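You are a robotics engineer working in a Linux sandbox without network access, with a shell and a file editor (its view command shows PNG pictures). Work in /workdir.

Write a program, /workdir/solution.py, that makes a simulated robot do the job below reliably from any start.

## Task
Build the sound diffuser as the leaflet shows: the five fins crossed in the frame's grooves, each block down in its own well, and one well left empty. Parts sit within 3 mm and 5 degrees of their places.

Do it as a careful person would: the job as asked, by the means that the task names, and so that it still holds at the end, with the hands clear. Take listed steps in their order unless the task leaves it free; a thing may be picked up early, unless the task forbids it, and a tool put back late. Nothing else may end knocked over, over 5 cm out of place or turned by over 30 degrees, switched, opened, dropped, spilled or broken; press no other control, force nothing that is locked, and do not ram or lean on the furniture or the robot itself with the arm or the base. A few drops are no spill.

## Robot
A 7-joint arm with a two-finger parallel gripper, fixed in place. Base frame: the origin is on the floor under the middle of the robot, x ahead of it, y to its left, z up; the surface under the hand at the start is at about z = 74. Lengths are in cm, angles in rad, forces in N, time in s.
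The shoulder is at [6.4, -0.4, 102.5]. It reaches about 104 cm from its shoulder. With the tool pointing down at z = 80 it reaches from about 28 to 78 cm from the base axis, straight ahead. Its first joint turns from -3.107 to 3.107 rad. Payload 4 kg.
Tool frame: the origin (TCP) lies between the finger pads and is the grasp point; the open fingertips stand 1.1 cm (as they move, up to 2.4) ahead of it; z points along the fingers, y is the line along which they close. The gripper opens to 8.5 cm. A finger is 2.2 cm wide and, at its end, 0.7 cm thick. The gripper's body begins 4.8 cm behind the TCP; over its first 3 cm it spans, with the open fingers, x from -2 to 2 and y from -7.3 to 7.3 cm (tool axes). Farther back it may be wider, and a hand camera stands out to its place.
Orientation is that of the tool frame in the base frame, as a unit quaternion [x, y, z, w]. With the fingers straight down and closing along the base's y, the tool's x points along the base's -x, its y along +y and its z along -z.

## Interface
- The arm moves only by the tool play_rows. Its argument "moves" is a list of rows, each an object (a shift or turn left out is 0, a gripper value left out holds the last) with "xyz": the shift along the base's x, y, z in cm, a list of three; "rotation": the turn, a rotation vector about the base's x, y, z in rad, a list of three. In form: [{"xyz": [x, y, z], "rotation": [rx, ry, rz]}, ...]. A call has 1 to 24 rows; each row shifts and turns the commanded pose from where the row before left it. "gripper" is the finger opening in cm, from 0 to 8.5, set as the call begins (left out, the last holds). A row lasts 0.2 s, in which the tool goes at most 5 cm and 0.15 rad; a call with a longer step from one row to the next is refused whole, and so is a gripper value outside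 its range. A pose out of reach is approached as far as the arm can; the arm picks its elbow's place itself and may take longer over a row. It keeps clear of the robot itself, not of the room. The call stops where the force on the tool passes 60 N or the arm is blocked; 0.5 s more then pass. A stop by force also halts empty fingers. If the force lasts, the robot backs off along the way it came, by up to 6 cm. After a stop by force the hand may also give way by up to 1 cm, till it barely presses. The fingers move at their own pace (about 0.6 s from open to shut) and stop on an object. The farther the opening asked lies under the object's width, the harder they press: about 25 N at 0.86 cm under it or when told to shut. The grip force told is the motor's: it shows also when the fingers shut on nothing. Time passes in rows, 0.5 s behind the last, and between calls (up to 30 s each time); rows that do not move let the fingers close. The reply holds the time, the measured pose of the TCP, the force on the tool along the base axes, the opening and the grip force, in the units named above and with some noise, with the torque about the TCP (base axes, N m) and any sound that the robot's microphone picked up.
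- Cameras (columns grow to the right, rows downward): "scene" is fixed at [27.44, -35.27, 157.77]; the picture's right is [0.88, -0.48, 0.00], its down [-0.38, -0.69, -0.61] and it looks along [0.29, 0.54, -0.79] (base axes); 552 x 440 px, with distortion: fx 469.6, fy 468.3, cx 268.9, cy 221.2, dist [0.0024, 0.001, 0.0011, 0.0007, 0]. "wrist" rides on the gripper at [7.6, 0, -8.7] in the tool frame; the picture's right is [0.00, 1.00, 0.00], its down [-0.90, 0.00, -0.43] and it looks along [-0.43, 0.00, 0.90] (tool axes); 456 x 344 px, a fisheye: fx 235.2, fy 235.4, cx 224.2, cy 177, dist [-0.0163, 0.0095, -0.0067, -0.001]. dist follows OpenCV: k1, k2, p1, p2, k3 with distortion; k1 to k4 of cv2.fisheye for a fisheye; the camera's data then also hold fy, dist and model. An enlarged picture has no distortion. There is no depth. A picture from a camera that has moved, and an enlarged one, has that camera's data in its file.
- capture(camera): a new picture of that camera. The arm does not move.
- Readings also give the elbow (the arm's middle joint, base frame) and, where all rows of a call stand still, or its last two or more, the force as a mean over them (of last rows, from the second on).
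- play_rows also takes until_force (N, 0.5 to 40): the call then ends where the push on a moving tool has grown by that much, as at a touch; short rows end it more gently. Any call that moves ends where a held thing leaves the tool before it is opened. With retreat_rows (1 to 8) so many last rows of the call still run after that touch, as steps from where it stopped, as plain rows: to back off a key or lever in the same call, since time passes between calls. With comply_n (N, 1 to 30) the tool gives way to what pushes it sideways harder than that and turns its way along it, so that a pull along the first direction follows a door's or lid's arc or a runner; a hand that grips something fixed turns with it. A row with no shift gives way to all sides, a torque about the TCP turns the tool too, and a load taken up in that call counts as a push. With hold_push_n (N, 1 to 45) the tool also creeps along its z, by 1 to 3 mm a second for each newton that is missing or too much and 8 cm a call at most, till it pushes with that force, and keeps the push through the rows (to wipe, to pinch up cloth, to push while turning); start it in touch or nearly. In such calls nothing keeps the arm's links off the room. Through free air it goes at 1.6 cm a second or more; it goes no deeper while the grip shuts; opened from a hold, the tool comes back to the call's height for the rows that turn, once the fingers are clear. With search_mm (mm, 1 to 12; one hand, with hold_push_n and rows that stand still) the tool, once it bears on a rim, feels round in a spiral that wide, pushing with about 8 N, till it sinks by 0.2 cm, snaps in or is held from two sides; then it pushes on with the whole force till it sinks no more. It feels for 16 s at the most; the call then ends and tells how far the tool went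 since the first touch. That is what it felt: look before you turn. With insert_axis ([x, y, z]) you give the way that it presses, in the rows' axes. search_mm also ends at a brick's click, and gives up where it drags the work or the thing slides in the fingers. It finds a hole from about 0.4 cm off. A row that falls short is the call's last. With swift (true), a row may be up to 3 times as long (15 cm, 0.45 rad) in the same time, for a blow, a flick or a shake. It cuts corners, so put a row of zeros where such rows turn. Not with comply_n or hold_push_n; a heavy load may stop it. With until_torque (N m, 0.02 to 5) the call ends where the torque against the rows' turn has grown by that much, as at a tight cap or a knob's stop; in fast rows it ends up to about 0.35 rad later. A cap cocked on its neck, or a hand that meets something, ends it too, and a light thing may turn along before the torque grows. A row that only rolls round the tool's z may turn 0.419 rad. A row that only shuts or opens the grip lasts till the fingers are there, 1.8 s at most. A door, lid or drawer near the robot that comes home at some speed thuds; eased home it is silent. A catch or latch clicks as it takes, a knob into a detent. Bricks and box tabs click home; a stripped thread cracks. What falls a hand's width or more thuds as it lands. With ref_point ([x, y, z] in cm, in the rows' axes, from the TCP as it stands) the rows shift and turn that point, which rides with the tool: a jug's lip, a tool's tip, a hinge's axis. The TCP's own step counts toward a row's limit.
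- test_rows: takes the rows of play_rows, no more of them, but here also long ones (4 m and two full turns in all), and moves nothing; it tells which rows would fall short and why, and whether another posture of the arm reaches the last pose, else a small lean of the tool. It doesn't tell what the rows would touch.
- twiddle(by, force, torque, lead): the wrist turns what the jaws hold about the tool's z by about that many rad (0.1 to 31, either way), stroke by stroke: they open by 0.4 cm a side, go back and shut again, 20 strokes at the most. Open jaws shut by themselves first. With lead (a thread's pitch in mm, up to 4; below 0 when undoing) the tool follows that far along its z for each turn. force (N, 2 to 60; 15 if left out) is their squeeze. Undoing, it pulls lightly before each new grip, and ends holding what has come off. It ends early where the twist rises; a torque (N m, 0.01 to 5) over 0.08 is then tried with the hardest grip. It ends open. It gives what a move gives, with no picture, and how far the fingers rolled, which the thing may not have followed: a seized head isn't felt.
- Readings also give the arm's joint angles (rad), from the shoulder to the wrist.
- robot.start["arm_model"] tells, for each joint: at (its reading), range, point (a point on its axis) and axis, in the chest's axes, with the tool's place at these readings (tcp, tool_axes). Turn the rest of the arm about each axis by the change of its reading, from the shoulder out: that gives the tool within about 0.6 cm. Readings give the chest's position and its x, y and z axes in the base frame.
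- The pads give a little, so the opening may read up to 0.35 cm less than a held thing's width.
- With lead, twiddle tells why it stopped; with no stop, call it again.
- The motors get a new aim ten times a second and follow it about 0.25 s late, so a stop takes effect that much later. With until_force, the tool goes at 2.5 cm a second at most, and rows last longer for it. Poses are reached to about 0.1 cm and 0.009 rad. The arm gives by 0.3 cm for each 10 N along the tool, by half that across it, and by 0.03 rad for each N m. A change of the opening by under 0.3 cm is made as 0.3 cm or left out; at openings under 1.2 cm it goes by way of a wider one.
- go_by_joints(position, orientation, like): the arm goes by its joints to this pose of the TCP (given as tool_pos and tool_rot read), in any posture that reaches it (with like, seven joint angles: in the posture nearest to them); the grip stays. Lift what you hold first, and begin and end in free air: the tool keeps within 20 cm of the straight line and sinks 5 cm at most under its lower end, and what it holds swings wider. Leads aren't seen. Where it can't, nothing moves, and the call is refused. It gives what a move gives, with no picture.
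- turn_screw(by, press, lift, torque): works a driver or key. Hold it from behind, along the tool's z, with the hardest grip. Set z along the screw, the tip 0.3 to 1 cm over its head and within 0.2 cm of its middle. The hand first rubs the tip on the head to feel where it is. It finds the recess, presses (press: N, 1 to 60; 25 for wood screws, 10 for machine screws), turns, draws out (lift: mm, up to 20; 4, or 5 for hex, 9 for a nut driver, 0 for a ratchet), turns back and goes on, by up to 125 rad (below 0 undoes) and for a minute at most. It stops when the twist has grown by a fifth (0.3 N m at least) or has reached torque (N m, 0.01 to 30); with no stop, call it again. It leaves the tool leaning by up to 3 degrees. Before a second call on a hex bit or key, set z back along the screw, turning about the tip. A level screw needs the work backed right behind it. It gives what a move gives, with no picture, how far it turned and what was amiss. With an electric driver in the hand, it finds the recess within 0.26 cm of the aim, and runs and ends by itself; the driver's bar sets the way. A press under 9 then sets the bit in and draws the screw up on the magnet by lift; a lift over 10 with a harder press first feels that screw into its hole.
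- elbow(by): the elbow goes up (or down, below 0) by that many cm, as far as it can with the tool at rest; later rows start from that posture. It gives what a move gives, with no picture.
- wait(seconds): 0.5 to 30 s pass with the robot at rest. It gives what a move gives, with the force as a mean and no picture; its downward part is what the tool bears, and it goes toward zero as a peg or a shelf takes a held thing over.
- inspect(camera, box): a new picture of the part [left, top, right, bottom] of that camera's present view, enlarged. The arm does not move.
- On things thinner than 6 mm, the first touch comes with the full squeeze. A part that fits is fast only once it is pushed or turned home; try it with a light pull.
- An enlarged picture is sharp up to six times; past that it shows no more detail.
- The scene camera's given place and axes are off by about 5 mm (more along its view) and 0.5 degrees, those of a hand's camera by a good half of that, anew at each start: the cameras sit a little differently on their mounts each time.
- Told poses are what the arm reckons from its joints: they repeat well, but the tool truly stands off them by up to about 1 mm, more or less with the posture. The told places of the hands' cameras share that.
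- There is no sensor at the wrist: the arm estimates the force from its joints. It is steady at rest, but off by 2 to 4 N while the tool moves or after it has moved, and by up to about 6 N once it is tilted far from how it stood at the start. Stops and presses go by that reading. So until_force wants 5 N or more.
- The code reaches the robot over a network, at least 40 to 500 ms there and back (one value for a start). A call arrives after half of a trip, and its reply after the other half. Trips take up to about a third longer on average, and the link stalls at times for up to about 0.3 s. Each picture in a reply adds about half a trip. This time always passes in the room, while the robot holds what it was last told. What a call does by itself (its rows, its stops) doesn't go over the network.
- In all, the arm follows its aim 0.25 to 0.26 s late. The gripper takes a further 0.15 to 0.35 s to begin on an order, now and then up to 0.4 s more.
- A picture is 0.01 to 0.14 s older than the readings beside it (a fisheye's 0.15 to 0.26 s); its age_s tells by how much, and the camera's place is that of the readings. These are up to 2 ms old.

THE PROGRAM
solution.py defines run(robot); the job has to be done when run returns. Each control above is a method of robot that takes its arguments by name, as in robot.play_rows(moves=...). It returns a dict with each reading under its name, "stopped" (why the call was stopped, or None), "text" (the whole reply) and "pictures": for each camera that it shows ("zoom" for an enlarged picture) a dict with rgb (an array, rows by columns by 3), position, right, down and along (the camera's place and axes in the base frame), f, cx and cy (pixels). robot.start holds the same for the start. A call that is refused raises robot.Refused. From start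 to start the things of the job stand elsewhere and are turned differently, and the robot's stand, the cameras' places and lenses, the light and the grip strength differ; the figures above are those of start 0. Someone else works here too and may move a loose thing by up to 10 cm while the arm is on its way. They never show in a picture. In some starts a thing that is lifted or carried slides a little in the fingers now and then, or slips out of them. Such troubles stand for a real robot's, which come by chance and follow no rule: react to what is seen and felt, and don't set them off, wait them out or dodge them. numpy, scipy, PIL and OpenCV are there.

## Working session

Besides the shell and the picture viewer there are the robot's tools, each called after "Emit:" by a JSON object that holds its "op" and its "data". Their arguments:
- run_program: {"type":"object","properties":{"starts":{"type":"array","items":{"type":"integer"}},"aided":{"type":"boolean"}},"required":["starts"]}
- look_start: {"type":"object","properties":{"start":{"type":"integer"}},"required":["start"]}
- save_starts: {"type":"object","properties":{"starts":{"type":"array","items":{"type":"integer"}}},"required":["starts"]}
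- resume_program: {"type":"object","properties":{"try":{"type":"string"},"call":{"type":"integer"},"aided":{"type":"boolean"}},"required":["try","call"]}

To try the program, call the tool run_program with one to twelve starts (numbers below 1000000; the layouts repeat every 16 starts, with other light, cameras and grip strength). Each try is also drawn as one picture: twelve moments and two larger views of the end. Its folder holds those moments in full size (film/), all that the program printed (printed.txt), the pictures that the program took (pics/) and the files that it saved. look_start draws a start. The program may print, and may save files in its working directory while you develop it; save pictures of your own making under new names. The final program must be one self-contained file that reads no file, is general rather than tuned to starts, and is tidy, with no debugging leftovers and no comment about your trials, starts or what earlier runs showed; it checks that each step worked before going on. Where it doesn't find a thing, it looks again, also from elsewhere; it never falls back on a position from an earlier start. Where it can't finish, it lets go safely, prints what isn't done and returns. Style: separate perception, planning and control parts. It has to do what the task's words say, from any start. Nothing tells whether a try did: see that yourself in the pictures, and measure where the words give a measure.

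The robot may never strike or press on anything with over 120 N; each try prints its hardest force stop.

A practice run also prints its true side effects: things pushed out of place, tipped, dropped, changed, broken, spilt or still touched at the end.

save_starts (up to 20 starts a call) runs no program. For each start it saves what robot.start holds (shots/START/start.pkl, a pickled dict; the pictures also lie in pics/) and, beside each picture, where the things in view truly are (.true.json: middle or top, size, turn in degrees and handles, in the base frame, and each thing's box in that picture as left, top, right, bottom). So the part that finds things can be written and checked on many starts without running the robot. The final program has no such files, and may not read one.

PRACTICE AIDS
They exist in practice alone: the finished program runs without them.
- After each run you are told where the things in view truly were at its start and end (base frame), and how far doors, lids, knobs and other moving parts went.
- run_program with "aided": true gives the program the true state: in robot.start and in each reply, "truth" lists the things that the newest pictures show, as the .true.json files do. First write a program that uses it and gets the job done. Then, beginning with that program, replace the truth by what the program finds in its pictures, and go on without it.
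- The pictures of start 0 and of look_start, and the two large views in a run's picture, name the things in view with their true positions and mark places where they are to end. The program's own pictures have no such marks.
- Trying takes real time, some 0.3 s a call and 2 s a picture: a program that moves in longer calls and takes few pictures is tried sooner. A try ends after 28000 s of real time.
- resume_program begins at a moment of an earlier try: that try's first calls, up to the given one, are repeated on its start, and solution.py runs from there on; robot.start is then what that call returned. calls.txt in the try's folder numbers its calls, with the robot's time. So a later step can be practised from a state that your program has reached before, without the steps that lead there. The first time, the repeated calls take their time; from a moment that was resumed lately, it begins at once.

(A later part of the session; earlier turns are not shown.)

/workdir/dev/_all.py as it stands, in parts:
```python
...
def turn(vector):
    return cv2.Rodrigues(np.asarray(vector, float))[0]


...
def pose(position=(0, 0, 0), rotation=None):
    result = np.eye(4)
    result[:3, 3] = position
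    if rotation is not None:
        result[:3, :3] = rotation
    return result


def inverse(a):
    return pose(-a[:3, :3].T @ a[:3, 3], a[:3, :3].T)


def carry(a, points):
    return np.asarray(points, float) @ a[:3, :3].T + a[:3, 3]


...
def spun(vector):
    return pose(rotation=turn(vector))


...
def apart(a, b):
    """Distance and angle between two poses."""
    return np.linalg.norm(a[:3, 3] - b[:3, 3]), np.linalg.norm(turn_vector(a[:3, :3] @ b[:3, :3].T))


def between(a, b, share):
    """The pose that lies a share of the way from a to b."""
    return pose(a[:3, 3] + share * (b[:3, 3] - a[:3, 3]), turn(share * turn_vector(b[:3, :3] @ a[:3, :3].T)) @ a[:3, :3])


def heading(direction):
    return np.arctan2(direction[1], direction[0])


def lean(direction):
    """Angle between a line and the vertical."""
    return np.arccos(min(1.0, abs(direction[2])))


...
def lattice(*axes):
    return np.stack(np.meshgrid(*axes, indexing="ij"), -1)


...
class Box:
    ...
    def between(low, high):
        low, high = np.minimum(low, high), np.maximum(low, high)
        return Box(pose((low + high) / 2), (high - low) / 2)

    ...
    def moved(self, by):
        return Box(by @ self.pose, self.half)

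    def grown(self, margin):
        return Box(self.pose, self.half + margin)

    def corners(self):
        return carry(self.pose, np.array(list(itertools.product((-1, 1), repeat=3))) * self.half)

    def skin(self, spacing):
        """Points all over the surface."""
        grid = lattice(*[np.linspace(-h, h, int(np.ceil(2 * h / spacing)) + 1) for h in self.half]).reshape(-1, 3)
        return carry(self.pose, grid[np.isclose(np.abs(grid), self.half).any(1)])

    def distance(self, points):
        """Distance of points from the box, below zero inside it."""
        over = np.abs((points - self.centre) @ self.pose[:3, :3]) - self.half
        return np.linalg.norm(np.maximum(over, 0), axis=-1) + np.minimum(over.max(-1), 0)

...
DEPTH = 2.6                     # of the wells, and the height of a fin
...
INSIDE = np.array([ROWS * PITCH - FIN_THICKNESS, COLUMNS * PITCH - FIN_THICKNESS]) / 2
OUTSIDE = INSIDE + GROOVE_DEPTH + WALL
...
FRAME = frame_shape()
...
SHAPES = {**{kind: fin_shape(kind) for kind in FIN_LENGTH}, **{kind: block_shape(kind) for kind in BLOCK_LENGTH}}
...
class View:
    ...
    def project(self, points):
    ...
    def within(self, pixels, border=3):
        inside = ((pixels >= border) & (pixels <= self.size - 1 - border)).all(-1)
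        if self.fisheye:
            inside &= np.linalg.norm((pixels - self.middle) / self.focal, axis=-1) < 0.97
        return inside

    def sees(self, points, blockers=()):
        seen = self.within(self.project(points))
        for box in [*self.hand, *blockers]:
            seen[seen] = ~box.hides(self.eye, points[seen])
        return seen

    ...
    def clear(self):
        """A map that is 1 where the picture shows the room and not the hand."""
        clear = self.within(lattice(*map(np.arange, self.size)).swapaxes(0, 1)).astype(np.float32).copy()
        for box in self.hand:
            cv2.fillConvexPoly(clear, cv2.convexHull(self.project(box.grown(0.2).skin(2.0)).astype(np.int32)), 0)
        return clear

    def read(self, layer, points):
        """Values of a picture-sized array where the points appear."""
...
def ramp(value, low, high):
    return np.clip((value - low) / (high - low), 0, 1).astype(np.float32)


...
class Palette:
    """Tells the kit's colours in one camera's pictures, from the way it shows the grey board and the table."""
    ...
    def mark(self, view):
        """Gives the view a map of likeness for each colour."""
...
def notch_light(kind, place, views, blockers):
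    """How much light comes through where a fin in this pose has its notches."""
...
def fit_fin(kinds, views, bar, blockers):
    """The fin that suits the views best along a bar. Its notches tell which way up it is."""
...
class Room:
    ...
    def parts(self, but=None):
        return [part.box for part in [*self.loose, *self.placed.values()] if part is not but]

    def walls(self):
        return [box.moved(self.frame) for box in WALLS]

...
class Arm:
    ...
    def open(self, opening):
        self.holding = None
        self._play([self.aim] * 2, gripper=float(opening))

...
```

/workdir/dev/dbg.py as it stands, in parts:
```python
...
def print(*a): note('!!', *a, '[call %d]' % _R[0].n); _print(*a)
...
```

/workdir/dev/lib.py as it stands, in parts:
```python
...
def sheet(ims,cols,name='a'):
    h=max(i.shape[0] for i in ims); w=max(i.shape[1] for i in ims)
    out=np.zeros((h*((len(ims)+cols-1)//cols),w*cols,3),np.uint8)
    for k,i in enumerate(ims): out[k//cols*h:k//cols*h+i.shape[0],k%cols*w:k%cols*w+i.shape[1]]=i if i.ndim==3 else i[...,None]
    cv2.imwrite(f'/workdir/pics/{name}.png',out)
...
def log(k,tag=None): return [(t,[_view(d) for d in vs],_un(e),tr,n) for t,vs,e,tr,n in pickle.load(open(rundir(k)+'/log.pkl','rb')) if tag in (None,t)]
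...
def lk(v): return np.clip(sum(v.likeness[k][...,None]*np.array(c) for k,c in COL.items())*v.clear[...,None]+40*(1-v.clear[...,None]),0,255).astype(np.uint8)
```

View /workdir/runs/017_start6/film.png

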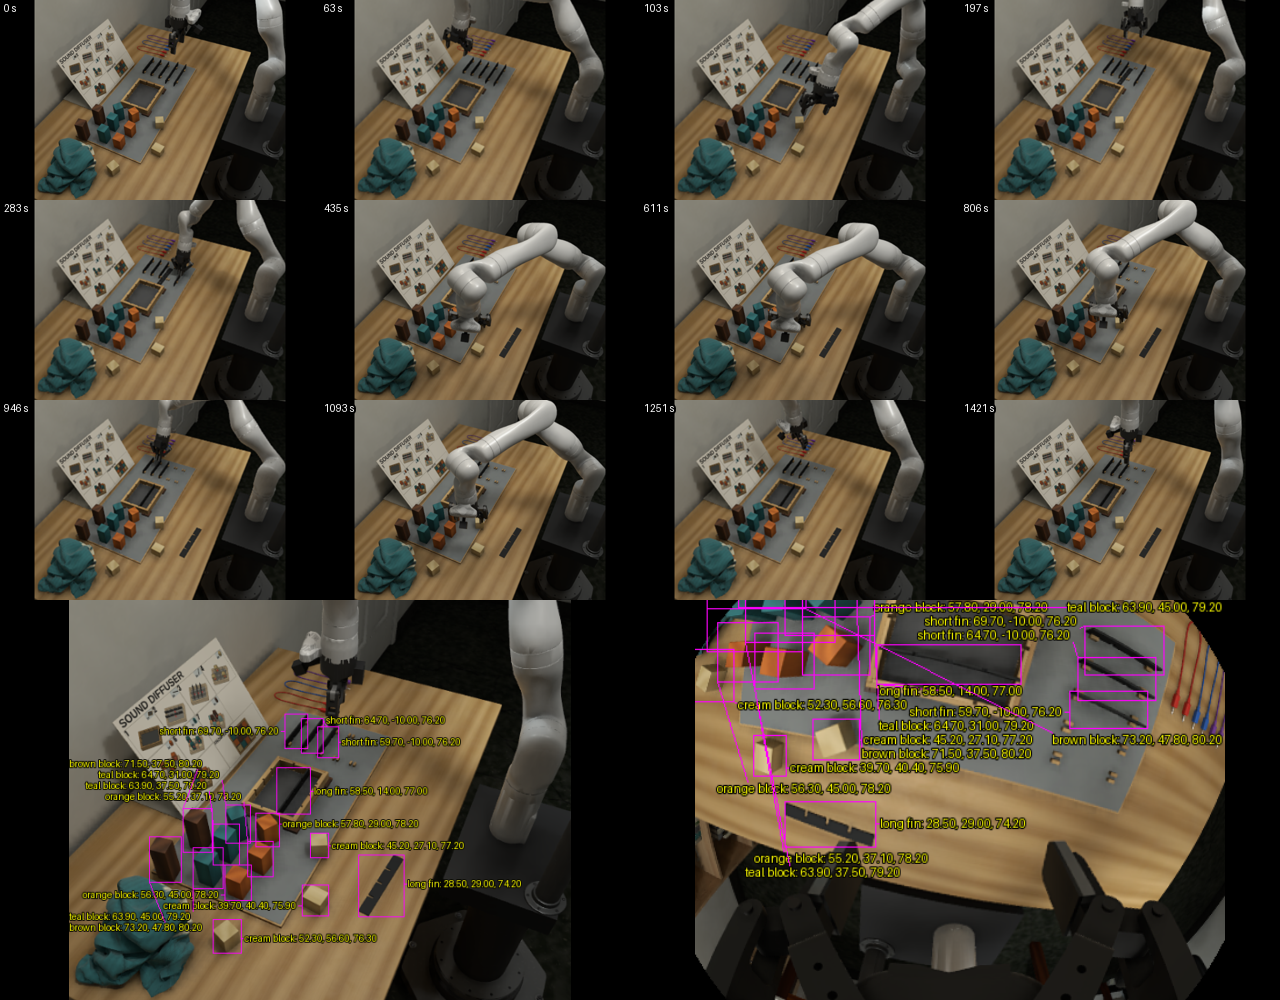

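```bash
cd /workdir; grep -v "miss\|there?\|    cream\|    teal\|    orange\|    brown\|cand [ctob]\|frame \[\|unmoved\|held\|stage\|settle" runs/017_start14/notes.txt | cut -c1-170 | head -70; cat > dev/t35.py <<'E'
exec(open('/workdir/dev/lib.py').read())
import sys
k,i=sys.argv[1].split(':')
tag,views,room,tr,n=log(k,'survey')[int(i)]
W=[v for v in views if v.fisheye]; P=Palette(W,room.frame); [P.mark(v) for v in W]; sc=[v for v in views if not v.fisheye]; Palette(sc,room.frame).mark(sc[0])
c=np.array(eval(sys.argv[2]),float)
ims=[]
for v in views[:11]:
    p=v.project(c).astype(int); r=70
    if not v.within(p): continue
    a=np.pad(v.rgb[...,::-1].astype(np.uint8),((r,r),(r,r),(0,0)))[p[1]:p[1]+2*r,p[0]:p[0]+2*r]; b=np.pad(lk(v),((r,r),(r,r),(0,0)))[p[1]:p[1]+2*r,p[0]:p[0]+2*r]
    ims.append(cv2.resize(np.hstack([np.clip(a*1.6,0,255).astype(np.uint8),b]),None,fx=2,fy=2,interpolation=cv2.INTER_CUBIC))
sheet(ims,3)
E
python3 dev/t35.py 017_start14:-2 "(61.2,10,78.5)"
```

```text
scene [ 0.19 -0.51 -0.92] 0.77 302
leaflet [25.47  0.15  9.27] 0.68 [True, True]
    sits long fin (0,) [ 0.02 -0.02  0.11] [ 9.01  5.04 -2.53] 0.08 1208 11
      cand long [ 49.74 -10.02  76.28] 0.57 0.71 3.0
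      cand short [ 69.78 -10.08  76.44] 0.58 0.98 3.0
      cand long [ 54.76 -10.06  76.33] 0.57 0.64 3.0
      cand short [ 64.73 -10.09  76.47] 0.6 0.75 3.0
      cand short [ 59.78 -10.09  76.36] 0.59 0.86 3.0
survey 11 16 clutter 43 spots 92
    long [ 49.74 -10.02  76.26] 0 0.57
    short [ 69.78 -10.08  76.26] 0 0.58
    long [ 54.76 -10.06  76.26] 0 0.57
    short [ 64.73 -10.09  76.26] 0 0.6
    short [ 59.78 -10.09  76.26] 0 0.59
long fin (0,) long [ 54.76 -10.06  76.26] pitch 0 at [0.   0.   1.64] cost 0.4  
      stopped: stopped in row 10: the force on the tool changed by as much as was asked; the commanded po [0.5 0.1 1.1] [0.05 0.  ]
    down 0 [2.54 2.54 2.52 2.52] [0.5 0.1 1.1]
    sits long fin (0,) [ 0.07 -0.03  0.05] [-6.   -0.88  0.83] 0.7 270 2
  crooked [-0.08  0.81 -0.61  1.41  0.5   1.06  0.94]
long fin (1,) long [ 49.74 -10.02  76.26] pitch -10 at [0.42 0.   2.  ] cost 0.7  
      stopped: stopped in row 11: the force on the tool changed by as much as was asked; the commanded po [-0.7 -0.5  0.3] [0.01 0.  ]
    down 0 [2.54 2.54 2.56 2.56] [-0.7 -0.5  0.3]
    sits long fin (1,) [0.02 0.   0.04] [-9.08  1.23  1.12] 0.71 279 2
short fin (0,) short [ 69.78 -10.08  76.26] pitch 0 at [0.   0.   1.64] cost 0.4  
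      stopped: stopped in row 5: the force on the tool changed by as much as was asked; the commanded pos [ 1.3 -0.3  1. ] [0.05 0.  ]
    down 0 [2.55 2.55 2.56 2.56] [ 1.3 -0.3  1. ]
    sits short fin (0,) [0.03 0.05 0.07] [-4.24 -2.72  1.31] 0.66 152 2
short fin (1,) short [ 64.73 -10.09  76.26] pitch 0 at [0.   0.   1.64] cost 0.4  
    DROP at [ 0.96 -5.59  3.86]
!! short fin (1,): DROPPED [call 172]
    sits short fin (1,) [ 0.04 -0.2   0.31] [10.8   9.28 -2.03] 0.24 651 11
      cand short [ 59.81 -10.09  76.37] 0.56 0.85 3.0
      cand short [61.67 15.15 79.4 ] 0.25 0.45 -0.85
      cand short [56.31 14.79 83.31] 0.27 0.45 1.33
      cand short [64.76 14.41 80.86] 0.21 0.32 -0.48
      cand short [59.81 59.42 77.39] 0.2 0.25 3.0
      cand short [62.34 20.49 78.68] 0.23 0.28 -1.85
      cand short [77.51 21.89 83.62] 0.22 0.07 -0.97
      cand short [67.23 12.85 77.51] 0.33 0.0 -0.63
      cand short [61.46 60.34 77.08] 0.2 0.21 3.0
survey 11 12 clutter 44 spots 92
    short [ 59.81 -10.09  76.26] 0 0.56
    sits short fin (1,) [ 0.09 -0.18  0.32] [19.74  7.25 -5.43] 0.23 1119 21
      cand short [ 59.82 -10.1   76.43] 0.56 0.9 3.0
      cand short [56.39 10.84 80.33] 0.24 0.35 -0.8
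      cand short [37.6  69.8  86.48] 0.2 0.35 3.0
      cand short [59.28 60.52 75.28] 0.21 0.23 3.0
      cand short [63.75 12.14 81.06] 0.24 0.25 -0.3
      cand short [64.58 10.75 75.37] 0.19 0.2 -1.13
      cand short [80.81  2.52 78.94] 0.23 0.23 -4.69
      cand short [84.83 73.94 82.64] 0.19 0.22 3.0
      cand short [60.62 21.36 77.93] 0.4 0.14 -0.76
survey 21 12 clutter 45 spots 92
    short [ 59.82 -10.1   76.26] 0 0.56
short fin (1,) short [ 59.82 -10.1   76.26] pitch 0 at [0.   0.   1.64] cost 0.4  
      stopped: stopped in row 5: the force on the tool changed by as much as was asked; the commanded pos [0.8 0.1 0.4] [0.04 0.  ]
    down 0 [2.54 2.54 2.49 2.49] [0.8 0.1 0.4]
    sits short fin (1,) [0.   0.04 0.06] [-4.05 -0.04 -1.37] 0.67 152 2
!! short fin (2,): found no part for the short fin (2,) [call 262]
    sits short fin (2,) [-0.06  0.02  0.42] [-11.4  -13.4   -1.45] 0.2 680 11
      cand short [59.9  59.34 77.29] 0.22 0.32 3.0
      cand short [71.4  50.53 77.4 ] 0.2 0.15 -0.31
      cand short [61.29 60.14 77.15] 0.18 0.19 3.0
      cand short [77.73 22.26 83.81] 0.24 0.1 -1.14
      cand short [60.91 21.58 79.2 ] 0.33 0.15 -0.12
      cand short [63.05 18.8  80.34] 0.22 0.18 -0.45
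      cand short [80.36  3.52 78.79] 0.27 0.09 -2.69
      cand short [64.65 37.7  87.69] 0.17 0.05 1.34
survey 11 11 clutter 42 spots 92
    sits short fin (2,) [ 0.04 -0.09  0.17] [-6.25 16.67 -5.32] 0.19 1143 21
```

View /workdir/pics/a.png

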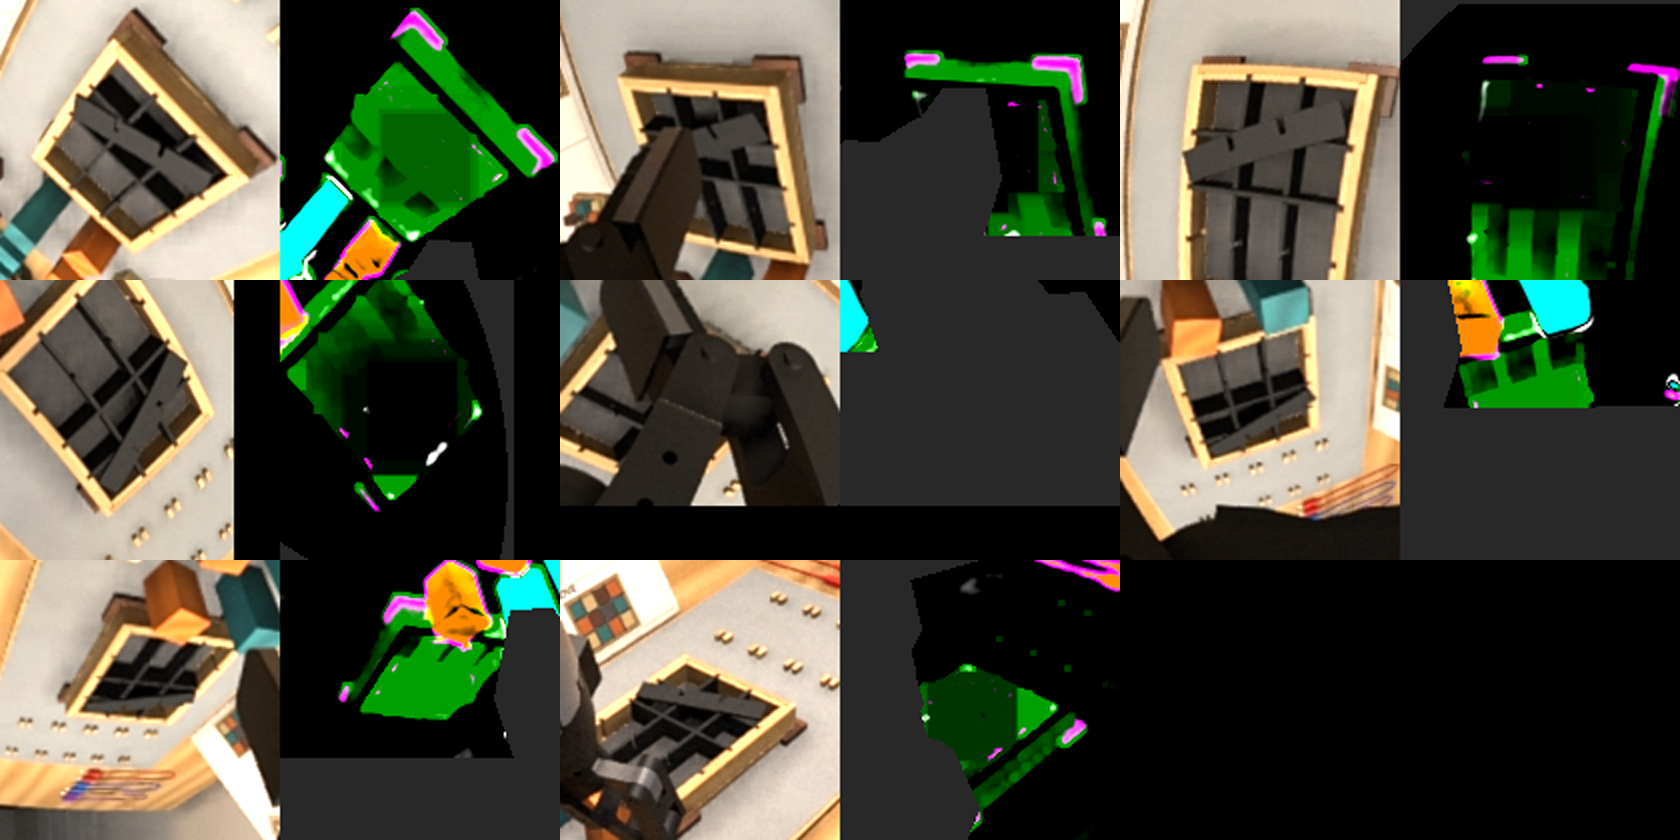

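```bash
cd /workdir; cat > dev/t36.py <<'E'
exec(open('/workdir/dev/lib.py').read())
import sys
def note(*a): print(*a)
def stray_bars(views, frame, known, count=6):
    cell=0.15
    slopes=[]
    for view in views:
        level=np.log(cv2.GaussianBlur(view.rgb.mean(2),(0,0),0.8)+15)
        fresh=view.clear.copy()
        for box in known:
            c=box.corners()
            for a,b in itertools.combinations(range(8),2):
                if a^b in (1,2,4) and (a&b&1):
                    cv2.polylines(fresh,[view.project(np.linspace(c[a],c[b],8)).round().astype(np.int32)],False,0,3)
        slopes.append((level,fresh))
    out=[]
    for height in (-2.4,-1.5,-0.6,0.3):
        plane=carry(frame,lattice(np.arange(-15,15,cell),np.arange(-17,17,cell),[height])[:,:,0])
        g=np.array([np.stack(np.gradient(v.read(l,plane)),-1)*v.read(f,plane)[...,None] for v,(l,f) in zip(views,slopes)])
        patch=lattice(*[np.arange(-48,49)*cell]*2,[0])[:,:,0]
        for yaw in np.radians(np.arange(0,180,3)):
            R=turn(yaw*Z); a,n=np.abs(g@R[:2,:2].astype(np.float32)).transpose(3,0,1,2)
            edge=np.clip(n-2*a,0,0.06).mean(0)/0.06
            u,v,_=(patch@R).transpose(2,0,1)
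            m=[cv2.filter2D(edge,-1,(k/k.sum()).astype(np.float32)) for k in ((np.abs(u)<6.8)&(np.abs(v-s*1.3)<0.25) for s in (-1,1))]
            m=np.sqrt(np.maximum(m[0]*m[1],0))
            out.append((m.max(),pose(plane.reshape(-1,3)[m.argmax()],frame[:3,:3]@R)))
    out.sort(key=lambda e:-e[0]); res=[]
    for m,p in out:
        if all(apart(p,q)[0]>1.0 or abs(p[:3,0]@q[:3,0])<0.99 for _,q in res): res.append((m,p))
    return res[:count]
for a in sys.argv[1:]:
    k,i=a.split(':')
    tag,views,room,tr,n=log(k,'survey')[int(i)]
    print(a,[ (t['name'],t['centre']) for t in tr if 'fin' in t['name']])
    known=room.walls()+[p.box for p in room.placed.values()]
    t0=time.time(); B=stray_bars(views,room.frame,known); print(time.time()-t0)
    for m,p in B:
        fin=fit_fin(['short'],views,p,known+[q.box for q in room.loose])
        print(round(m,3),p[:3,3],round(np.degrees(heading(p[:3,0]))),'->',fin.pose[:3,3],round(np.degrees(heading(fin.pose[:3,0]))),round(np.degrees(lean(fin.pose[:3,1]))),round(fin.score,2),round(notch_light(fin.kind,fin.pose,views,known),2))
E
python3 dev/t36.py 017_start14:1 017_start14:4 017_start14:0
```

```text
017_start14:1 [('long fin', [62.9, 14.0, 77.0]), ('long fin', [58.5, 14.0, 77.0]), ('short fin', [59.7, -10.0, 76.2]), ('short fin', [61.7, 8.5, 79.6]), ('short fin', [60.6, 9.7, 77.0])]
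5.21608829498291
0.205 [56.165 13.88  77.762] 90 -> [56.083 13.822 77.541] 90 6 0.25 -0.03
0.199 [56.32  15.679 77.762] 93 -> [56.592 16.042 76.68 ] 96 13 0.26 -0.01
0.184 [53.168 14.939 76.862] 90 -> [53.713 12.036 77.122] 90 62 0.45 0.0
0.164 [60.405 27.517 75.962] 87 -> [60.312 27.01  76.046] 88 10 0.2 -0.09
0.163 [60.409 28.867 75.962] 90 -> [60.354 29.435 76.113] 90 1 0.23 -0.0
0.159 [56.167 14.63  76.862] 84 -> [56.136 15.027 77.131] 85 6 0.23 -0.02
017_start14:4 [('long fin', [62.9, 14.0, 77.0]), ('long fin', [58.5, 14.0, 77.0]), ('short fin', [60.7, 14.1, 77.0]), ('short fin', [61.2, 10.0, 78.5]), ('short fin', [60.7, 9.7, 77.0])]
7.26080584526062
0.163 [60.509 27.353 75.962] 87 -> [60.365 27.068 76.055] 87 12 0.18 -0.08
0.159 [53.541 15.543 77.762] 93 -> [53.659 17.16  77.124] 90 68 0.45 0.0
0.156 [53.526 12.843 77.762] 90 -> [53.582 11.727 77.122] 89 67 0.53 0.0
0.155 [53.247 16.595 76.862] 90 -> [53.794 11.834 77.135] 90 60 0.48 0.0
0.154 [60.528 30.803 76.862] 87 -> [60.484 30.98  76.367] 90 10 0.21 -0.02
0.151 [60.666 28.703 75.962] 90 -> [60.54  29.365 75.834] 88 2 0.21 -0.06
017_start14:0 [('long fin', [49.7, -10.0, 76.2]), ('long fin', [54.7, -10.0, 76.2]), ('short fin', [59.7, -10.0, 76.2]), ('short fin', [64.7, -10.0, 76.2]), ('short fin', [69.7, -10.0, 76.2])]
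5.246337652206421
0.183 [60.391  4.661 76.862] 0 -> [60.77   4.795 77.34 ] -1 66 0.5 0.0
0.173 [53.218 14.88  76.862] 90 -> [53.694 16.593 76.464] 91 70 0.45 0.0
0.17 [53.662 12.329 77.762] 90 -> [53.657 15.714 77.124] 90 68 0.41 0.0
0.158 [60.606 29.411 75.962] 90 -> [60.428 29.393 76.111] 90 6 0.24 0.02
0.156 [60.609 30.611 75.962] 93 -> [60.532 30.764 75.782] 92 5 0.23 -0.02
0.155 [53.515 13.829 77.762] 93 -> [53.63  15.318 77.131] 90 67 0.42 0.0
```

```bash
cd /workdir; cat > dev/t37.py <<'E'
exec(open('/workdir/dev/lib.py').read())
import sys
ims=[]
for i,h in ((1,1.3),(4,0.3)):
    tag,views,room,tr,n=log('017_start14','survey')[i]
    print([t for t in tr if 'short fin' in t['name']])
    plane=carry(room.frame,lattice(np.arange(-12,12,.1),np.arange(-14,14,.1),[h])[:,:,0])
    for v in views[:11]:
        if v.read(v.clear,plane).mean()>.5: ims.append((np.clip(v.read(v.rgb,plane)[...,::-1]/160,0,1)**.6*255*v.read(v.clear,plane)[...,None]).astype(np.uint8))
sheet(ims,6)
E
python3 dev/t37.py
```

```text
[{'name': 'short fin', 'centre': [59.7, -10.0, 76.2], 'size': [13.7, 0.4, 2.6], 'yaw': -90.0, 'tilt': 0, 'foot_top_z': [74.9, 77.5]}, {'name': 'short fin', 'centre': [61.7, 8.5, 79.6], 'size': [13.7, 0.4, 2.6], 'yaw': -159.0, 'tilt': 0, 'foot_top_z': [78.3, 80.9]}, {'name': 'short fin', 'centre': [60.6, 9.7, 77.0], 'size': [13.7, 0.4, 2.6], 'yaw': 180.0, 'tilt': 0, 'foot_top_z': [75.7, 78.3]}]
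[{'name': 'short fin', 'centre': [60.7, 14.1, 77.0], 'size': [13.7, 0.4, 2.6], 'yaw': 0.0, 'tilt': 0, 'foot_top_z': [75.7, 78.3]}, {'name': 'short fin', 'centre': [61.2, 10.0, 78.5], 'size': [13.7, 0.4, 2.6], 'yaw': -159.0, 'tilt': 90, 'foot_top_z': [78.3, 78.7]}, {'name': 'short fin', 'centre': [60.7, 9.7, 77.0], 'size': [13.7, 0.4, 2.6], 'yaw': 180.0, 'tilt': 0, 'foot_top_z': [75.7, 78.3]}]
```

View /workdir/pics/a.png

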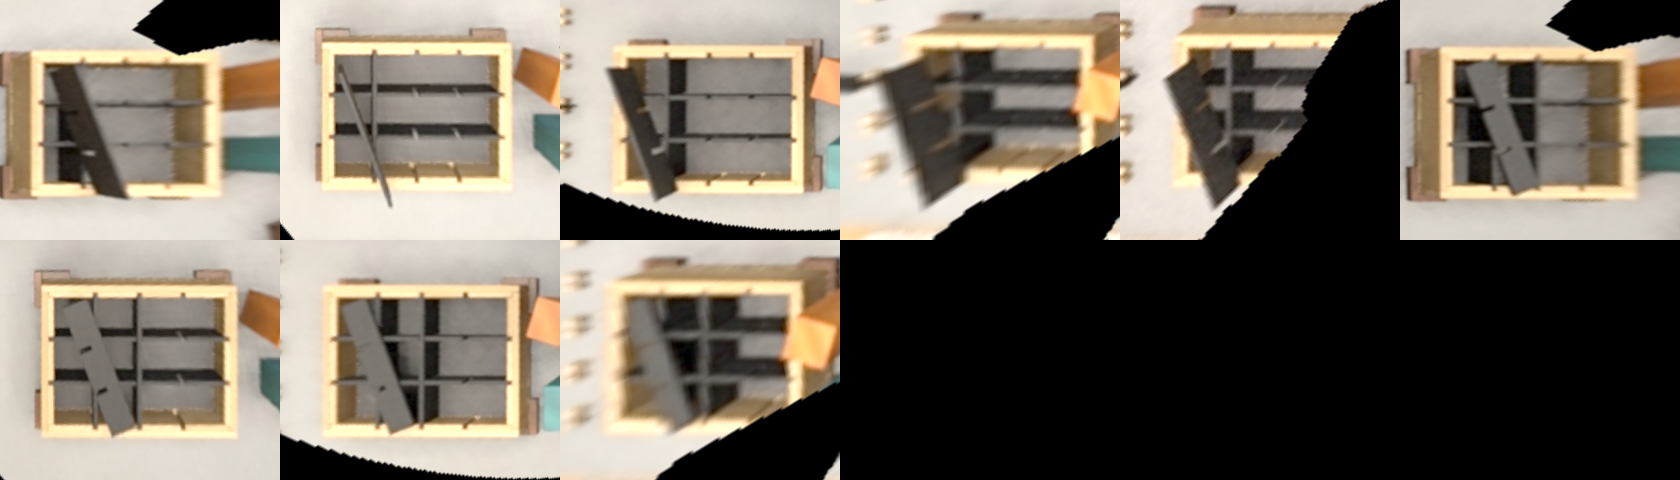

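```bash
cd /workdir; cat > dev/t36.py <<'E'
exec(open('/workdir/dev/lib.py').read())
import sys
def note(*a): print(*a)
def unexplained(view, known):
    fresh = view.clear.copy()
    for corners in (box.corners() for box in known):
        edges = [np.linspace(corners[a], corners[a | b], 8) for a in range(8) for b in (1, 2, 4) if not a & b]
        cv2.polylines(fresh, view.project(np.array(edges)).round().astype(np.int32), False, 0, 2)
    return fresh
def stray_edges(views, frame, known, count=6):
    cell=0.2
    views=[v for v in views if v.sees(carry(frame,FRAME.hull.corners())).mean()>0.6]
    layers=[(np.log(cv2.GaussianBlur(view.rgb.mean(2),(0,0),0.7)+15),unexplained(view,known)) for view in views]
    out=[]
    patch=lattice(*[np.arange(-34,35)*cell]*2,[0])[:,:,0]
    for height in np.arange(-2.4,3,0.65):
        plane=lattice(np.arange(-14,14,cell),np.arange(-16,16,cell),[height])[:,:,0]
        within=(np.abs(plane[...,:2])<OUTSIDE+1).all(-1); plane=carry(frame,plane)
        g=np.array([np.stack(np.gradient(v.read(l,plane)),-1)*v.read(f,plane)[...,None] for v,(l,f) in zip(views,layers)])
        for yaw in np.radians(np.arange(0,180,3)):
            R=turn(yaw*Z); a,n=np.abs(g@R[:2,:2].astype(np.float32)).transpose(3,0,1,2)
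            edge=ramp(n-2*a,0,0.08).mean(0)
            k=(np.abs(patch@R)[...,:2]<[6.8,0.25]).all(-1)
            m=cv2.filter2D(edge,-1,(k/k.sum()).astype(np.float32))*within
            out.append((m.max(),pose(plane.reshape(-1,3)[m.argmax()],frame[:3,:3]@R)))
    out.sort(key=lambda e:-e[0]); res=[]
    for m,p in out:
        if all(np.linalg.norm((inverse(q)@p)[1:3,3])>1.0 or abs(p[:3,0]@q[:3,0])<0.99 for _,q in res): res.append((m,p))
    return res[:count]
for a in sys.argv[1:]:
    k,i=a.split(':')
    tag,views,room,tr,n=log(k,'survey')[int(i)]
    print(a,[ (t['name'],t['centre']) for t in tr if 'fin' in t['name']])
    known=room.walls()+room.parts()
    t0=time.time(); B=stray_edges(views,room.frame,known); print(time.time()-t0)
    for m,p in B:
        fin=max((fit_fin(['short'],views,p@spun(r*np.pi/2*X)@pose(1.3*Z),known) for r in range(4)),key=lambda f:f.score)
        print(round(m,3),p[:3,3],round(np.degrees(heading(p[:3,0]))),'->',fin.pose[:3,3],round(np.degrees(heading(fin.pose[:3,0]))),round(np.degrees(lean(fin.pose[:3,1]))),round(fin.score,2),round(notch_light(fin.kind,fin.pose,views,known),2))
E
python3 dev/t36.py 017_start14:1 017_start14:4 017_start14:0
```

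```text
017_start14:1 [('long fin', [62.9, 14.0, 77.0]), ('long fin', [58.5, 14.0, 77.0]), ('short fin', [59.7, -10.0, 76.2]), ('short fin', [61.7, 8.5, 79.6]), ('short fin', [60.6, 9.7, 77.0])]
3.108455181121826
0.333 [54.661 12.684 78.562] 90 -> [53.742 16.707 77.034] 90 66 0.51 0.0
0.276 [61.849  8.663 81.162] 21 -> [61.685  8.465 79.76 ] 21 89 0.53 0.57
0.254 [52.863 13.29  76.612] 90 -> [53.719 11.848 77.168] 90 64 0.46 0.0
0.248 [54.058 11.686 79.862] 90 -> [53.919 16.247 78.156] 90 61 0.31 0.2
0.227 [54.069 15.486 77.262] 93 -> [53.676 11.878 77.265] 90 64 0.45 0.0
0.211 [53.055 10.489 75.962] 81 -> [53.693 15.813 77.207] 88 72 0.52 0.0
017_start14:4 [('long fin', [62.9, 14.0, 77.0]), ('long fin', [58.5, 14.0, 77.0]), ('short fin', [60.7, 14.1, 77.0]), ('short fin', [61.2, 10.0, 78.5]), ('short fin', [60.7, 9.7, 77.0])]
4.215711355209351
0.305 [54.737 14.886 77.912] 90 -> [53.642 16.163 77.097] 90 69 0.45 0.0
0.261 [52.93  13.697 76.612] 90 -> [53.577 11.212 77.368] 90 47 0.45 0.0
0.237 [54.124 12.49  79.862] 90 -> [53.747 16.205 77.202] 90 56 0.46 0.0
0.222 [62.272  3.443 75.962] 177 -> [60.956  3.925 77.189] 180 71 0.39 -0.0
0.22 [58.871  3.262 75.962] 6 -> [60.587  4.777 76.782] 5 82 0.47 0.0
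0.197 [60.481  5.053 77.912] 0 -> [60.063  4.864 77.232] 0 61 0.51 0.0
017_start14:0 [('long fin', [49.7, -10.0, 76.2]), ('long fin', [54.7, -10.0, 76.2]), ('short fin', [59.7, -10.0, 76.2]), ('short fin', [64.7, -10.0, 76.2]), ('short fin', [69.7, -10.0, 76.2])]
3.2718911170959473
0.351 [54.713 12.826 77.912] 90 -> [53.717 11.321 77.142] 90 63 0.45 0.0
0.302 [54.115 13.828 76.612] 90 -> [53.883 11.865 77.172] 90 73 0.48 0.0
0.246 [61.488  3.209 76.612] 3 -> [60.281  4.469 77.081] 4 61 0.45 0.0
0.239 [60.292  5.012 77.912] 177 -> [60.026  5.996 77.14 ] -180 58 0.55 0.09
0.235 [53.909 11.428 79.862] 90 -> [53.646 11.072 77.108] 90 67 0.42 0.0
0.225 [60.489  3.811 79.212] 177 -> [61.636  4.066 77.137] 179 85 0.4 0.01
```

```bash
cd /workdir; cat > dev/t36.py <<'E'
exec(open('/workdir/dev/lib.py').read())
import sys
def note(*a): print(*a)
def unexplained(view, known):
    fresh = view.clear.copy()
    for corners in (box.corners() for box in known):
        edges = [np.linspace(corners[a], corners[a | b], 8) for a in range(8) for b in (1, 2, 4) if not a & b]
        cv2.polylines(fresh, view.project(np.array(edges)).round().astype(np.int32), False, 0, 2)
    return fresh
def stray_bars(views, frame, known, count=6):
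    cell=0.2
    views=[v for v in views if v.sees(carry(frame,FRAME.hull.corners())).mean()>0.6]
    space=carry(frame,lattice(np.arange(-14,14,cell),np.arange(-16,16,cell),np.arange(-2.4,3,0.65)))
    cav=Box.between([*-INSIDE,-DEPTH],[*INSIDE,0]).moved(frame)
    g=[]
    for view in views:
        level=view.read(np.log(cv2.GaussianBlur(view.rgb.mean(2),(0,0),0.7)+15),space)
        g.append(np.stack(np.gradient(level,axis=(0,1)),-1)*view.read(unexplained(view,known+[cav]),space)[...,None])
    g=np.array(g)
    out=[]
    patch=lattice(*[np.arange(-34,35)*cell]*2,[0])[:,:,0]
    for yaw in np.radians(np.arange(0,180,3)):
        R=turn(yaw*Z); a,n=np.moveaxis(np.abs(g@R[:2,:2].astype(np.float32)),-1,0)
        k=(np.abs(patch@R)[...,:2]<[6.8,0.25]).all(-1)
        lines=cv2.filter2D(ramp(n-2*a,0,0.08).mean(0),-1,(k/k.sum()).astype(np.float32),borderType=cv2.BORDER_CONSTANT)
        for roll in np.radians([0,60,90,120]):
            Q=R@turn(roll*X); off=np.round(Q[:,2]*DEPTH/2/[cell,cell,0.65])
            m=ndimage.shift(lines,off,order=0)*ndimage.shift(lines,-off,order=0)
            out.append((np.sqrt(m.max()),pose(space.reshape(-1,3)[m.argmax()],frame[:3,:3]@Q)))
    out.sort(key=lambda e:-e[0]); res=[]
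    for m,p in out:
        core=carry(p,SHAPES['short'].hull.grown(-.15).skin(.8))
        if np.mean(np.min([b.distance(core) for b in known],0)<0.1)>.2: continue
        if all(np.linalg.norm((inverse(q)@p)[1:3,3])>1.0 or abs(p[:3,0]@q[:3,0])<0.99 for _,q in res): res.append((m,p))
        if len(res)==count: break
    return res
for a in sys.argv[1:]:
    k,i=a.split(':')
    tag,views,room,tr,n=log(k,'survey')[int(i)]
    print(a,[ (t['name'],t['centre']) for t in tr if 'fin' in t['name']])
    known=room.walls()+room.parts()
    t0=time.time(); B=stray_bars(views,room.frame,known); print(time.time()-t0)
    for m,p in B:
        fin=fit_fin(['short'],views,p,known)
        print(round(m,3),p[:3,3],round(np.degrees(heading(p[:3,0]))),round(np.degrees(lean(p[:3,1]))),'->',fin.pose[:3,3],round(np.degrees(heading(fin.pose[:3,0]))),round(np.degrees(lean(fin.pose[:3,1]))),round(fin.score,2),round(notch_light(fin.kind,fin.pose,views,known),2))
    if i=='4':
        fin=fit_fin(['short'],views,pose([61.2,10,78.55],turn(np.radians(21)*Z)),known); print('true',fin.pose[:3,3],fin.score,lean(fin.pose[:3,1]),notch_light(fin.kind,fin.pose,views,known))
E
python3 dev/t36.py 017_start14:1 017_start14:4 017_start14:0
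```

```text
017_start14:1 [('long fin', [62.9, 14.0, 77.0]), ('long fin', [58.5, 14.0, 77.0]), ('short fin', [59.7, -10.0, 76.2]), ('short fin', [61.7, 8.5, 79.6]), ('short fin', [60.6, 9.7, 77.0])]
4.378831624984741
0.228 [54.666 14.484 77.262] 90 90 -> [53.616 15.726 77.248] 90 54 0.43 0.0
0.204 [53.457 11.288 78.562] 93 0 -> [53.737 16.687 77.021] 90 66 0.47 0.0
0.181 [61.846  7.463 80.512] 18 30 -> [62.111  7.426 80.519] 20 24 0.35 -0.02
0.176 [59.231  2.471 79.212] 0 0 -> [59.288  2.92  78.92 ] 0 25 0.24 -0.08
0.176 [61.849  8.463 79.862] 21 90 -> [61.68   8.468 79.761] 21 89 0.53 0.58
0.167 [59.833  3.269 77.262] 3 90 -> [59.96   3.972 77.225] 0 75 0.35 0.0
017_start14:4 [('long fin', [62.9, 14.0, 77.0]), ('long fin', [58.5, 14.0, 77.0]), ('short fin', [60.7, 14.1, 77.0]), ('short fin', [61.2, 10.0, 78.5]), ('short fin', [60.7, 9.7, 77.0])]
5.925378084182739
0.209 [53.524 12.493 78.562] 93 0 -> [53.74  11.849 77.184] 90 56 0.48 0.0
0.195 [54.733 14.086 77.262] 90 90 -> [53.565 11.842 77.337] 90 46 0.45 0.0
0.179 [52.306  9.5   77.262] 87 90 -> [53.073 13.563 76.884] 90 86 0.86 0.0
0.156 [60.269  2.854 77.262] 0 90 -> [60.968  3.918 77.195] 0 70 0.4 -0.01
0.127 [60.265  2.254 76.612] 9 30 -> [60.349  3.034 76.008] 4 69 0.2 -0.01
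0.124 [61.309  9.849 78.562] 21 0 -> [61.328  9.94  78.774] 20 1 0.51 -0.25
true [61.326  9.941 78.773] 0.5110310307172906 0.015796612391181134 -0.24547624588012695
017_start14:0 [('long fin', [49.7, -10.0, 76.2]), ('long fin', [54.7, -10.0, 76.2]), ('short fin', [59.7, -10.0, 76.2]), ('short fin', [64.7, -10.0, 76.2]), ('short fin', [69.7, -10.0, 76.2])]
4.26639199256897
0.23 [54.714 13.226 77.262] 90 90 -> [53.736 11.877 77.134] 90 61 0.47 0.0
0.181 [61.489  3.609 77.912] 177 90 -> [60.655  4.151 77.112] 180 88 0.4 0.0
0.17 [60.492  5.011 78.562] 177 30 -> [60.697  4.812 77.366] 180 66 0.51 0.0
0.159 [72.703  8.979 80.512] 84 30 -> [74.367  8.695 79.009] 85 38 0.22 0.0
0.149 [61.885  2.007 77.262] 3 30 -> [62.369  2.304 75.982] 0 32 0.21 -0.01
0.136 [60.088  3.212 77.912] 6 90 -> [61.007  3.942 77.204] -1 74 0.39 -0.01
```

```bash
cd /workdir; grep -v "miss\|there?\|    cream\|    teal\|    orange\|    brown\|cand [ctob]\|frame \[\|unmoved\|stage\|settle\|sits\|cand" runs/017_start11/notes.txt | cut -c1-170 | head -100; python3 - <<'E'
exec(open('/workdir/dev/lib.py').read())
for tag,views,room,tr,n in log('017_start11','survey'):
    print([(t['centre'],t['yaw'],t['tilt']) for t in tr if 'short fin' in t['name'] and (t['tilt'] or abs(t['centre'][1]+20)>1)])
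    print('   ',[(p.pose[:3,3].round(2),round(np.degrees(heading(p.pose[:3,0]))),round(lean(p.pose[:3,1]),3),round(p.pose[2,0],3)) for p in room.loose if p.kind=='short' and p.pose[2,2]<.99])
E
```

```text
scene [ 0.87 -0.88 -1.56] 0.82 184
leaflet [25.46  0.17  9.34] 0.64 [True, True]
survey 11 16 clutter 46 spots 92
    long [ 49.7  -20.    76.08] 0 0.45
    long [ 54.73 -20.05  76.08] 0 0.44
    short [ 69.55 -20.08  76.51] 10 0.44
    short [ 59.81 -20.04  76.08] 0 0.45
    short [ 64.8  -20.08  76.22] 6 0.45
long fin (0,) long [ 54.73 -20.05  76.08] pitch 0 at [0.   0.   1.64] cost 0.4  
    held [0.14 0.03 0.12] [-9.09 -3.16 -0.39] 0.59 242 3
    held [ 0.05 -0.03  0.07] [-3.38 -1.26  0.06] 0.6 252 3
    held [ 0. -0. -0.] [ 2.58  0.71 -1.48] 0.57 246 3
      stopped: stopped in row 10: the force on the tool changed by as much as was asked; the commanded po [-2.   1.3  1.1] [0.06 0.01]
    down 0 [2.57 2.57 2.51 2.51] [-2.   1.3  1.1]
long fin (1,) long [ 49.7  -20.    76.08] pitch 0 at [0.   0.   2.04] cost 0.6  
    held [0.09 0.01 0.15] [-9.69 -3.53 -2.9 ] 0.58 258 3
    held [0.02 0.02 0.01] [-0.12  1.09 -0.1 ] 0.59 247 3
    held [ 0.01 -0.01  0.04] [-0.02 -1.82 -1.02] 0.58 242 3
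      stopped: stopped in row 11: the force on the tool changed by as much as was asked; the commanded po [0.9 0.7 0.3] [0.01 0.01]
    down 0 [2.53 2.53 2.53 2.53] [0.9 0.7 0.3]
short fin (0,) short [ 69.55 -20.08  76.51] pitch 0 at [0.   0.   1.64] cost 0.2  
    DROP at [  6.97 -19.95   4.29]
!! short fin (0,): DROPPED [call 124]
survey 11 14 clutter 46 spots 92
    short [ 66.99 -16.04  75.65] 66 0.42
    short [ 59.79 -20.09  76.08] 0 0.45
    short [ 64.57 -20.17  76.5 ] 7 0.36
short fin (0,) short [ 59.79 -20.09  76.08] pitch 0 at [0.   0.   1.64] cost 0.4  
    held [-0.18 -0.04  0.24] [-4.18  2.44 -2.31] 0.62 183 3
    held [ 0.05 -0.03  0.01] [-3.72 -0.03 -0.69] 0.59 193 3
    held [-0.    0.03 -0.05] [1.55 0.03 0.62] 0.59 159 3
    held [ 0. -0. -0.] [ 1.15  0.61 -0.19] 0.56 135 3
      stopped: stopped in row 5: the force on the tool changed by as much as was asked; the commanded pos [-0.1  1.3  1. ] [0.03 0.  ]
    down 0 [2.55 2.55 2.54 2.54] [-0.1  1.3  1. ]
short fin (1,) short [ 64.57 -20.17  76.5 ] pitch 0 at [0.45 0.   1.64] cost 0.8  
    DROP at [  4.06 -24.22   0.29]
!! short fin (1,): DROPPED [call 202]
survey 11 13 clutter 46 spots 92
    short [ 67.06 -16.06  75.63] 66 0.4
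    short [ 64.81 -20.12  76.19] 6 0.38
short fin (1,) short [ 64.81 -20.12  76.19] pitch 0 at [0.45 0.   1.64] cost 1.2  
    held [-0.25 -0.03  0.1 ] [  2.37 -28.43  -0.99] 0.63 167 3
    held [-0.02  0.02 -0.01] [-0.89 -1.75 -0.34] 0.64 169 3
    held [-0.03 -0.03 -0.35] [ -0.52 -16.8   -2.19] 0.61 152 3
    held [-0.    0.02  0.05] [-3.84  1.48  1.27] 0.63 138 3
      stopped: stopped in row 6: the force on the tool changed by as much as was asked; the commanded pos [ 0.4 -0.3 -0.3] [0.04 0.  ]
    down 0 [2.54 2.54 2.53 2.53] [ 0.4 -0.3 -0.3]
short fin (2,) short [ 67.06 -16.06  75.63] pitch -15 at [0.62 1.74 0.76] cost 1.8 PARK [ 34.51 -28.89  75.3 ]
      off aim [1.23 0.02] [-0.3   1.15  0.23  0.79 -0.42  1.39 -0.77]
      stopped: stopped in row 4: the held thing left the tool; the commanded pose is now the measured one [ 0.   0.7 -0.5] [0.28 0.02]
!! short fin (2,): the part slipped out of the fingers [call 276]
survey 11 12 clutter 47 spots 92
    short [ 67.51 -15.94  74.98] 90 0.51
short fin (2,) short [ 67.51 -15.94  74.98] pitch 15 at [-0.62 -2.4   0.  ] cost 2.0 PARK [ 34.66 -28.92  74.78]
!! short fin (2,): the fingers did not close on the part [call 308]
survey 11 12 clutter 48 spots 92
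    short [ 67.51 -15.95  74.98] 90 0.51
short fin (2,) short [ 67.51 -15.95  74.98] pitch 15 at [-5.17  2.4  -0.  ] cost 3.1 PARK [73.99 28.09 85.58]
    held [-0.16  0.28  0.  ] [-0.55  3.62  1.56] 0.78 88 2
      stopped: stopped in row 8: the force on the tool changed by as much as was asked; the commanded pos [-0.9  0.1 -1. ] [0.02 0.01]
!! short fin (2,): the part slipped out of the fingers [call 347]
survey 11 12 clutter 46 spots 92
    short [70.65 24.98 74.98] 90 0.54
short fin (2,) short [70.65 24.98 74.98] pitch 15 at [-4.03 -2.4   0.  ] cost 2.9 PARK [ 34.66 -28.92  74.78]
      stopped: stopped in row 9: the force on the tool changed by as much as was asked; the commanded pos [-1.3  0.3  0. ] [0.14 0.  ]
    set down [ 0.06 -0.14 -0.69]
survey 11 12 clutter 49 spots 84
    short [ 34.39 -29.09  74.08] 90 0.58
!! short fin (2,): found no way to take the part for the short fin (2,) [call 411]
survey 11 11 clutter 47 spots 84
survey 21 12 clutter 47 spots 84
    short [ 34.41 -29.08  74.08] 90 0.56
!! short fin (2,): found no way to take the part for the short fin (2,) [call 460]
survey 11 12 clutter 46 spots 84
    short [ 34.39 -29.07  74.08] 90 0.58
!! short fin (2,): found no way to take the part for the short fin (2,) [call 487]
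survey 11 12 clutter 47 spots 84
    short [ 34.4  -29.07  74.08] 90 0.58
!! short fin (2,): found no way to take the part for the short fin (2,) [call 514]
!! Stopped: gave up on the short fin (2,). Not done: short fin (2,), cream block (0, 0), cream block (0, 3), cream block (2, 2), orange block (0, 1), orange block (1, 3),
calls 519 time 3014 cpu 1454
[]
    [(array([ 69.55, -20.08,  76.51]), -91, np.float64(1.398), np.float64(0.009))]
[([64.7, -20.0, 76.2], -90.0, 3), ([67.0, -16.0, 75.6], -73.0, 62)]
    [(array([ 66.99, -16.04,  75.65]), 106, np.float64(0.423), np.float64(0.004))]
[([60.6, -0.4, 77.0], 0.0, 0), ([67.1, -16.0, 75.6], -74.0, 63)]
    [(array([ 67.06, -16.06,  75.63]), -74, np.float64(0.414), np.float64(-0.002))]
[([60.7, -0.4, 77.0], 0.0, 0), ([60.8, 4.0, 77.0], 0.0, 0), ([67.5, -15.8, 75.1], -77.0, 90)]
    [(array([ 67.51, -15.94,  74.98]), 103, np.float64(0.0), np.float64(-0.0))]
[([60.7, -0.4, 77.0], 0.0, 0), ([60.8, 4.0, 77.0], 0.0, 0), ([67.5, -15.8, 75.1], -77.0, 90)]
    [(array([ 67.51, -15.95,  74.98]), -77, np.float64(0.0), np.float64(-0.0))]
[([60.7, -0.4, 77.0], 0.0, 0), ([60.8, 4.0, 77.0], 0.0, 0), ([70.7, 25.0, 75.1], -72.0, 90)]
    [(array([70.65, 24.98, 74.98]), 108, np.float64(0.0), np.float64(-0.0))]
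[([60.7, -0.4, 77.0], 0.0, 0), ([60.8, 4.0, 77.0], 0.0, 0), ([34.7, -29.0, 74.2], -72.0, 90)]
    [(array([ 34.39, -29.09,  74.08]), 107, np.float64(0.0), np.float64(-0.0))]
[([60.7, -0.4, 77.0], 0.0, 0), ([60.8, 4.0, 77.0], 0.0, 0), ([34.7, -29.0, 74.2], -72.0, 90)]
    []
[([60.7, -0.4, 77.0], 0.0, 0), ([60.8, 4.0, 77.0], 0.0, 0), ([34.7, -29.0, 74.2], -72.0, 90)]
    [(array([ 34.41, -29.08,  74.08]), 107, np.float64(0.0), np.float64(-0.0))]
[([60.7, -0.4, 77.0], 0.0, 0), ([60.8, 4.0, 77.0], 0.0, 0), ([34.7, -29.0, 74.2], -72.0, 90)]
    [(array([ 34.39, -29.07,  74.08]), 107, np.float64(0.0), np.float64(-0.0))]
[([60.7, -0.4, 77.0], 0.0, 0), ([60.8, 4.0, 77.0], 0.0, 0), ([34.7, -29.0, 74.2], -72.0, 90)]
    [(array([ 34.4 , -29.07,  74.08]), 107, np.float64(0.0), np.float64(0.0))]
```

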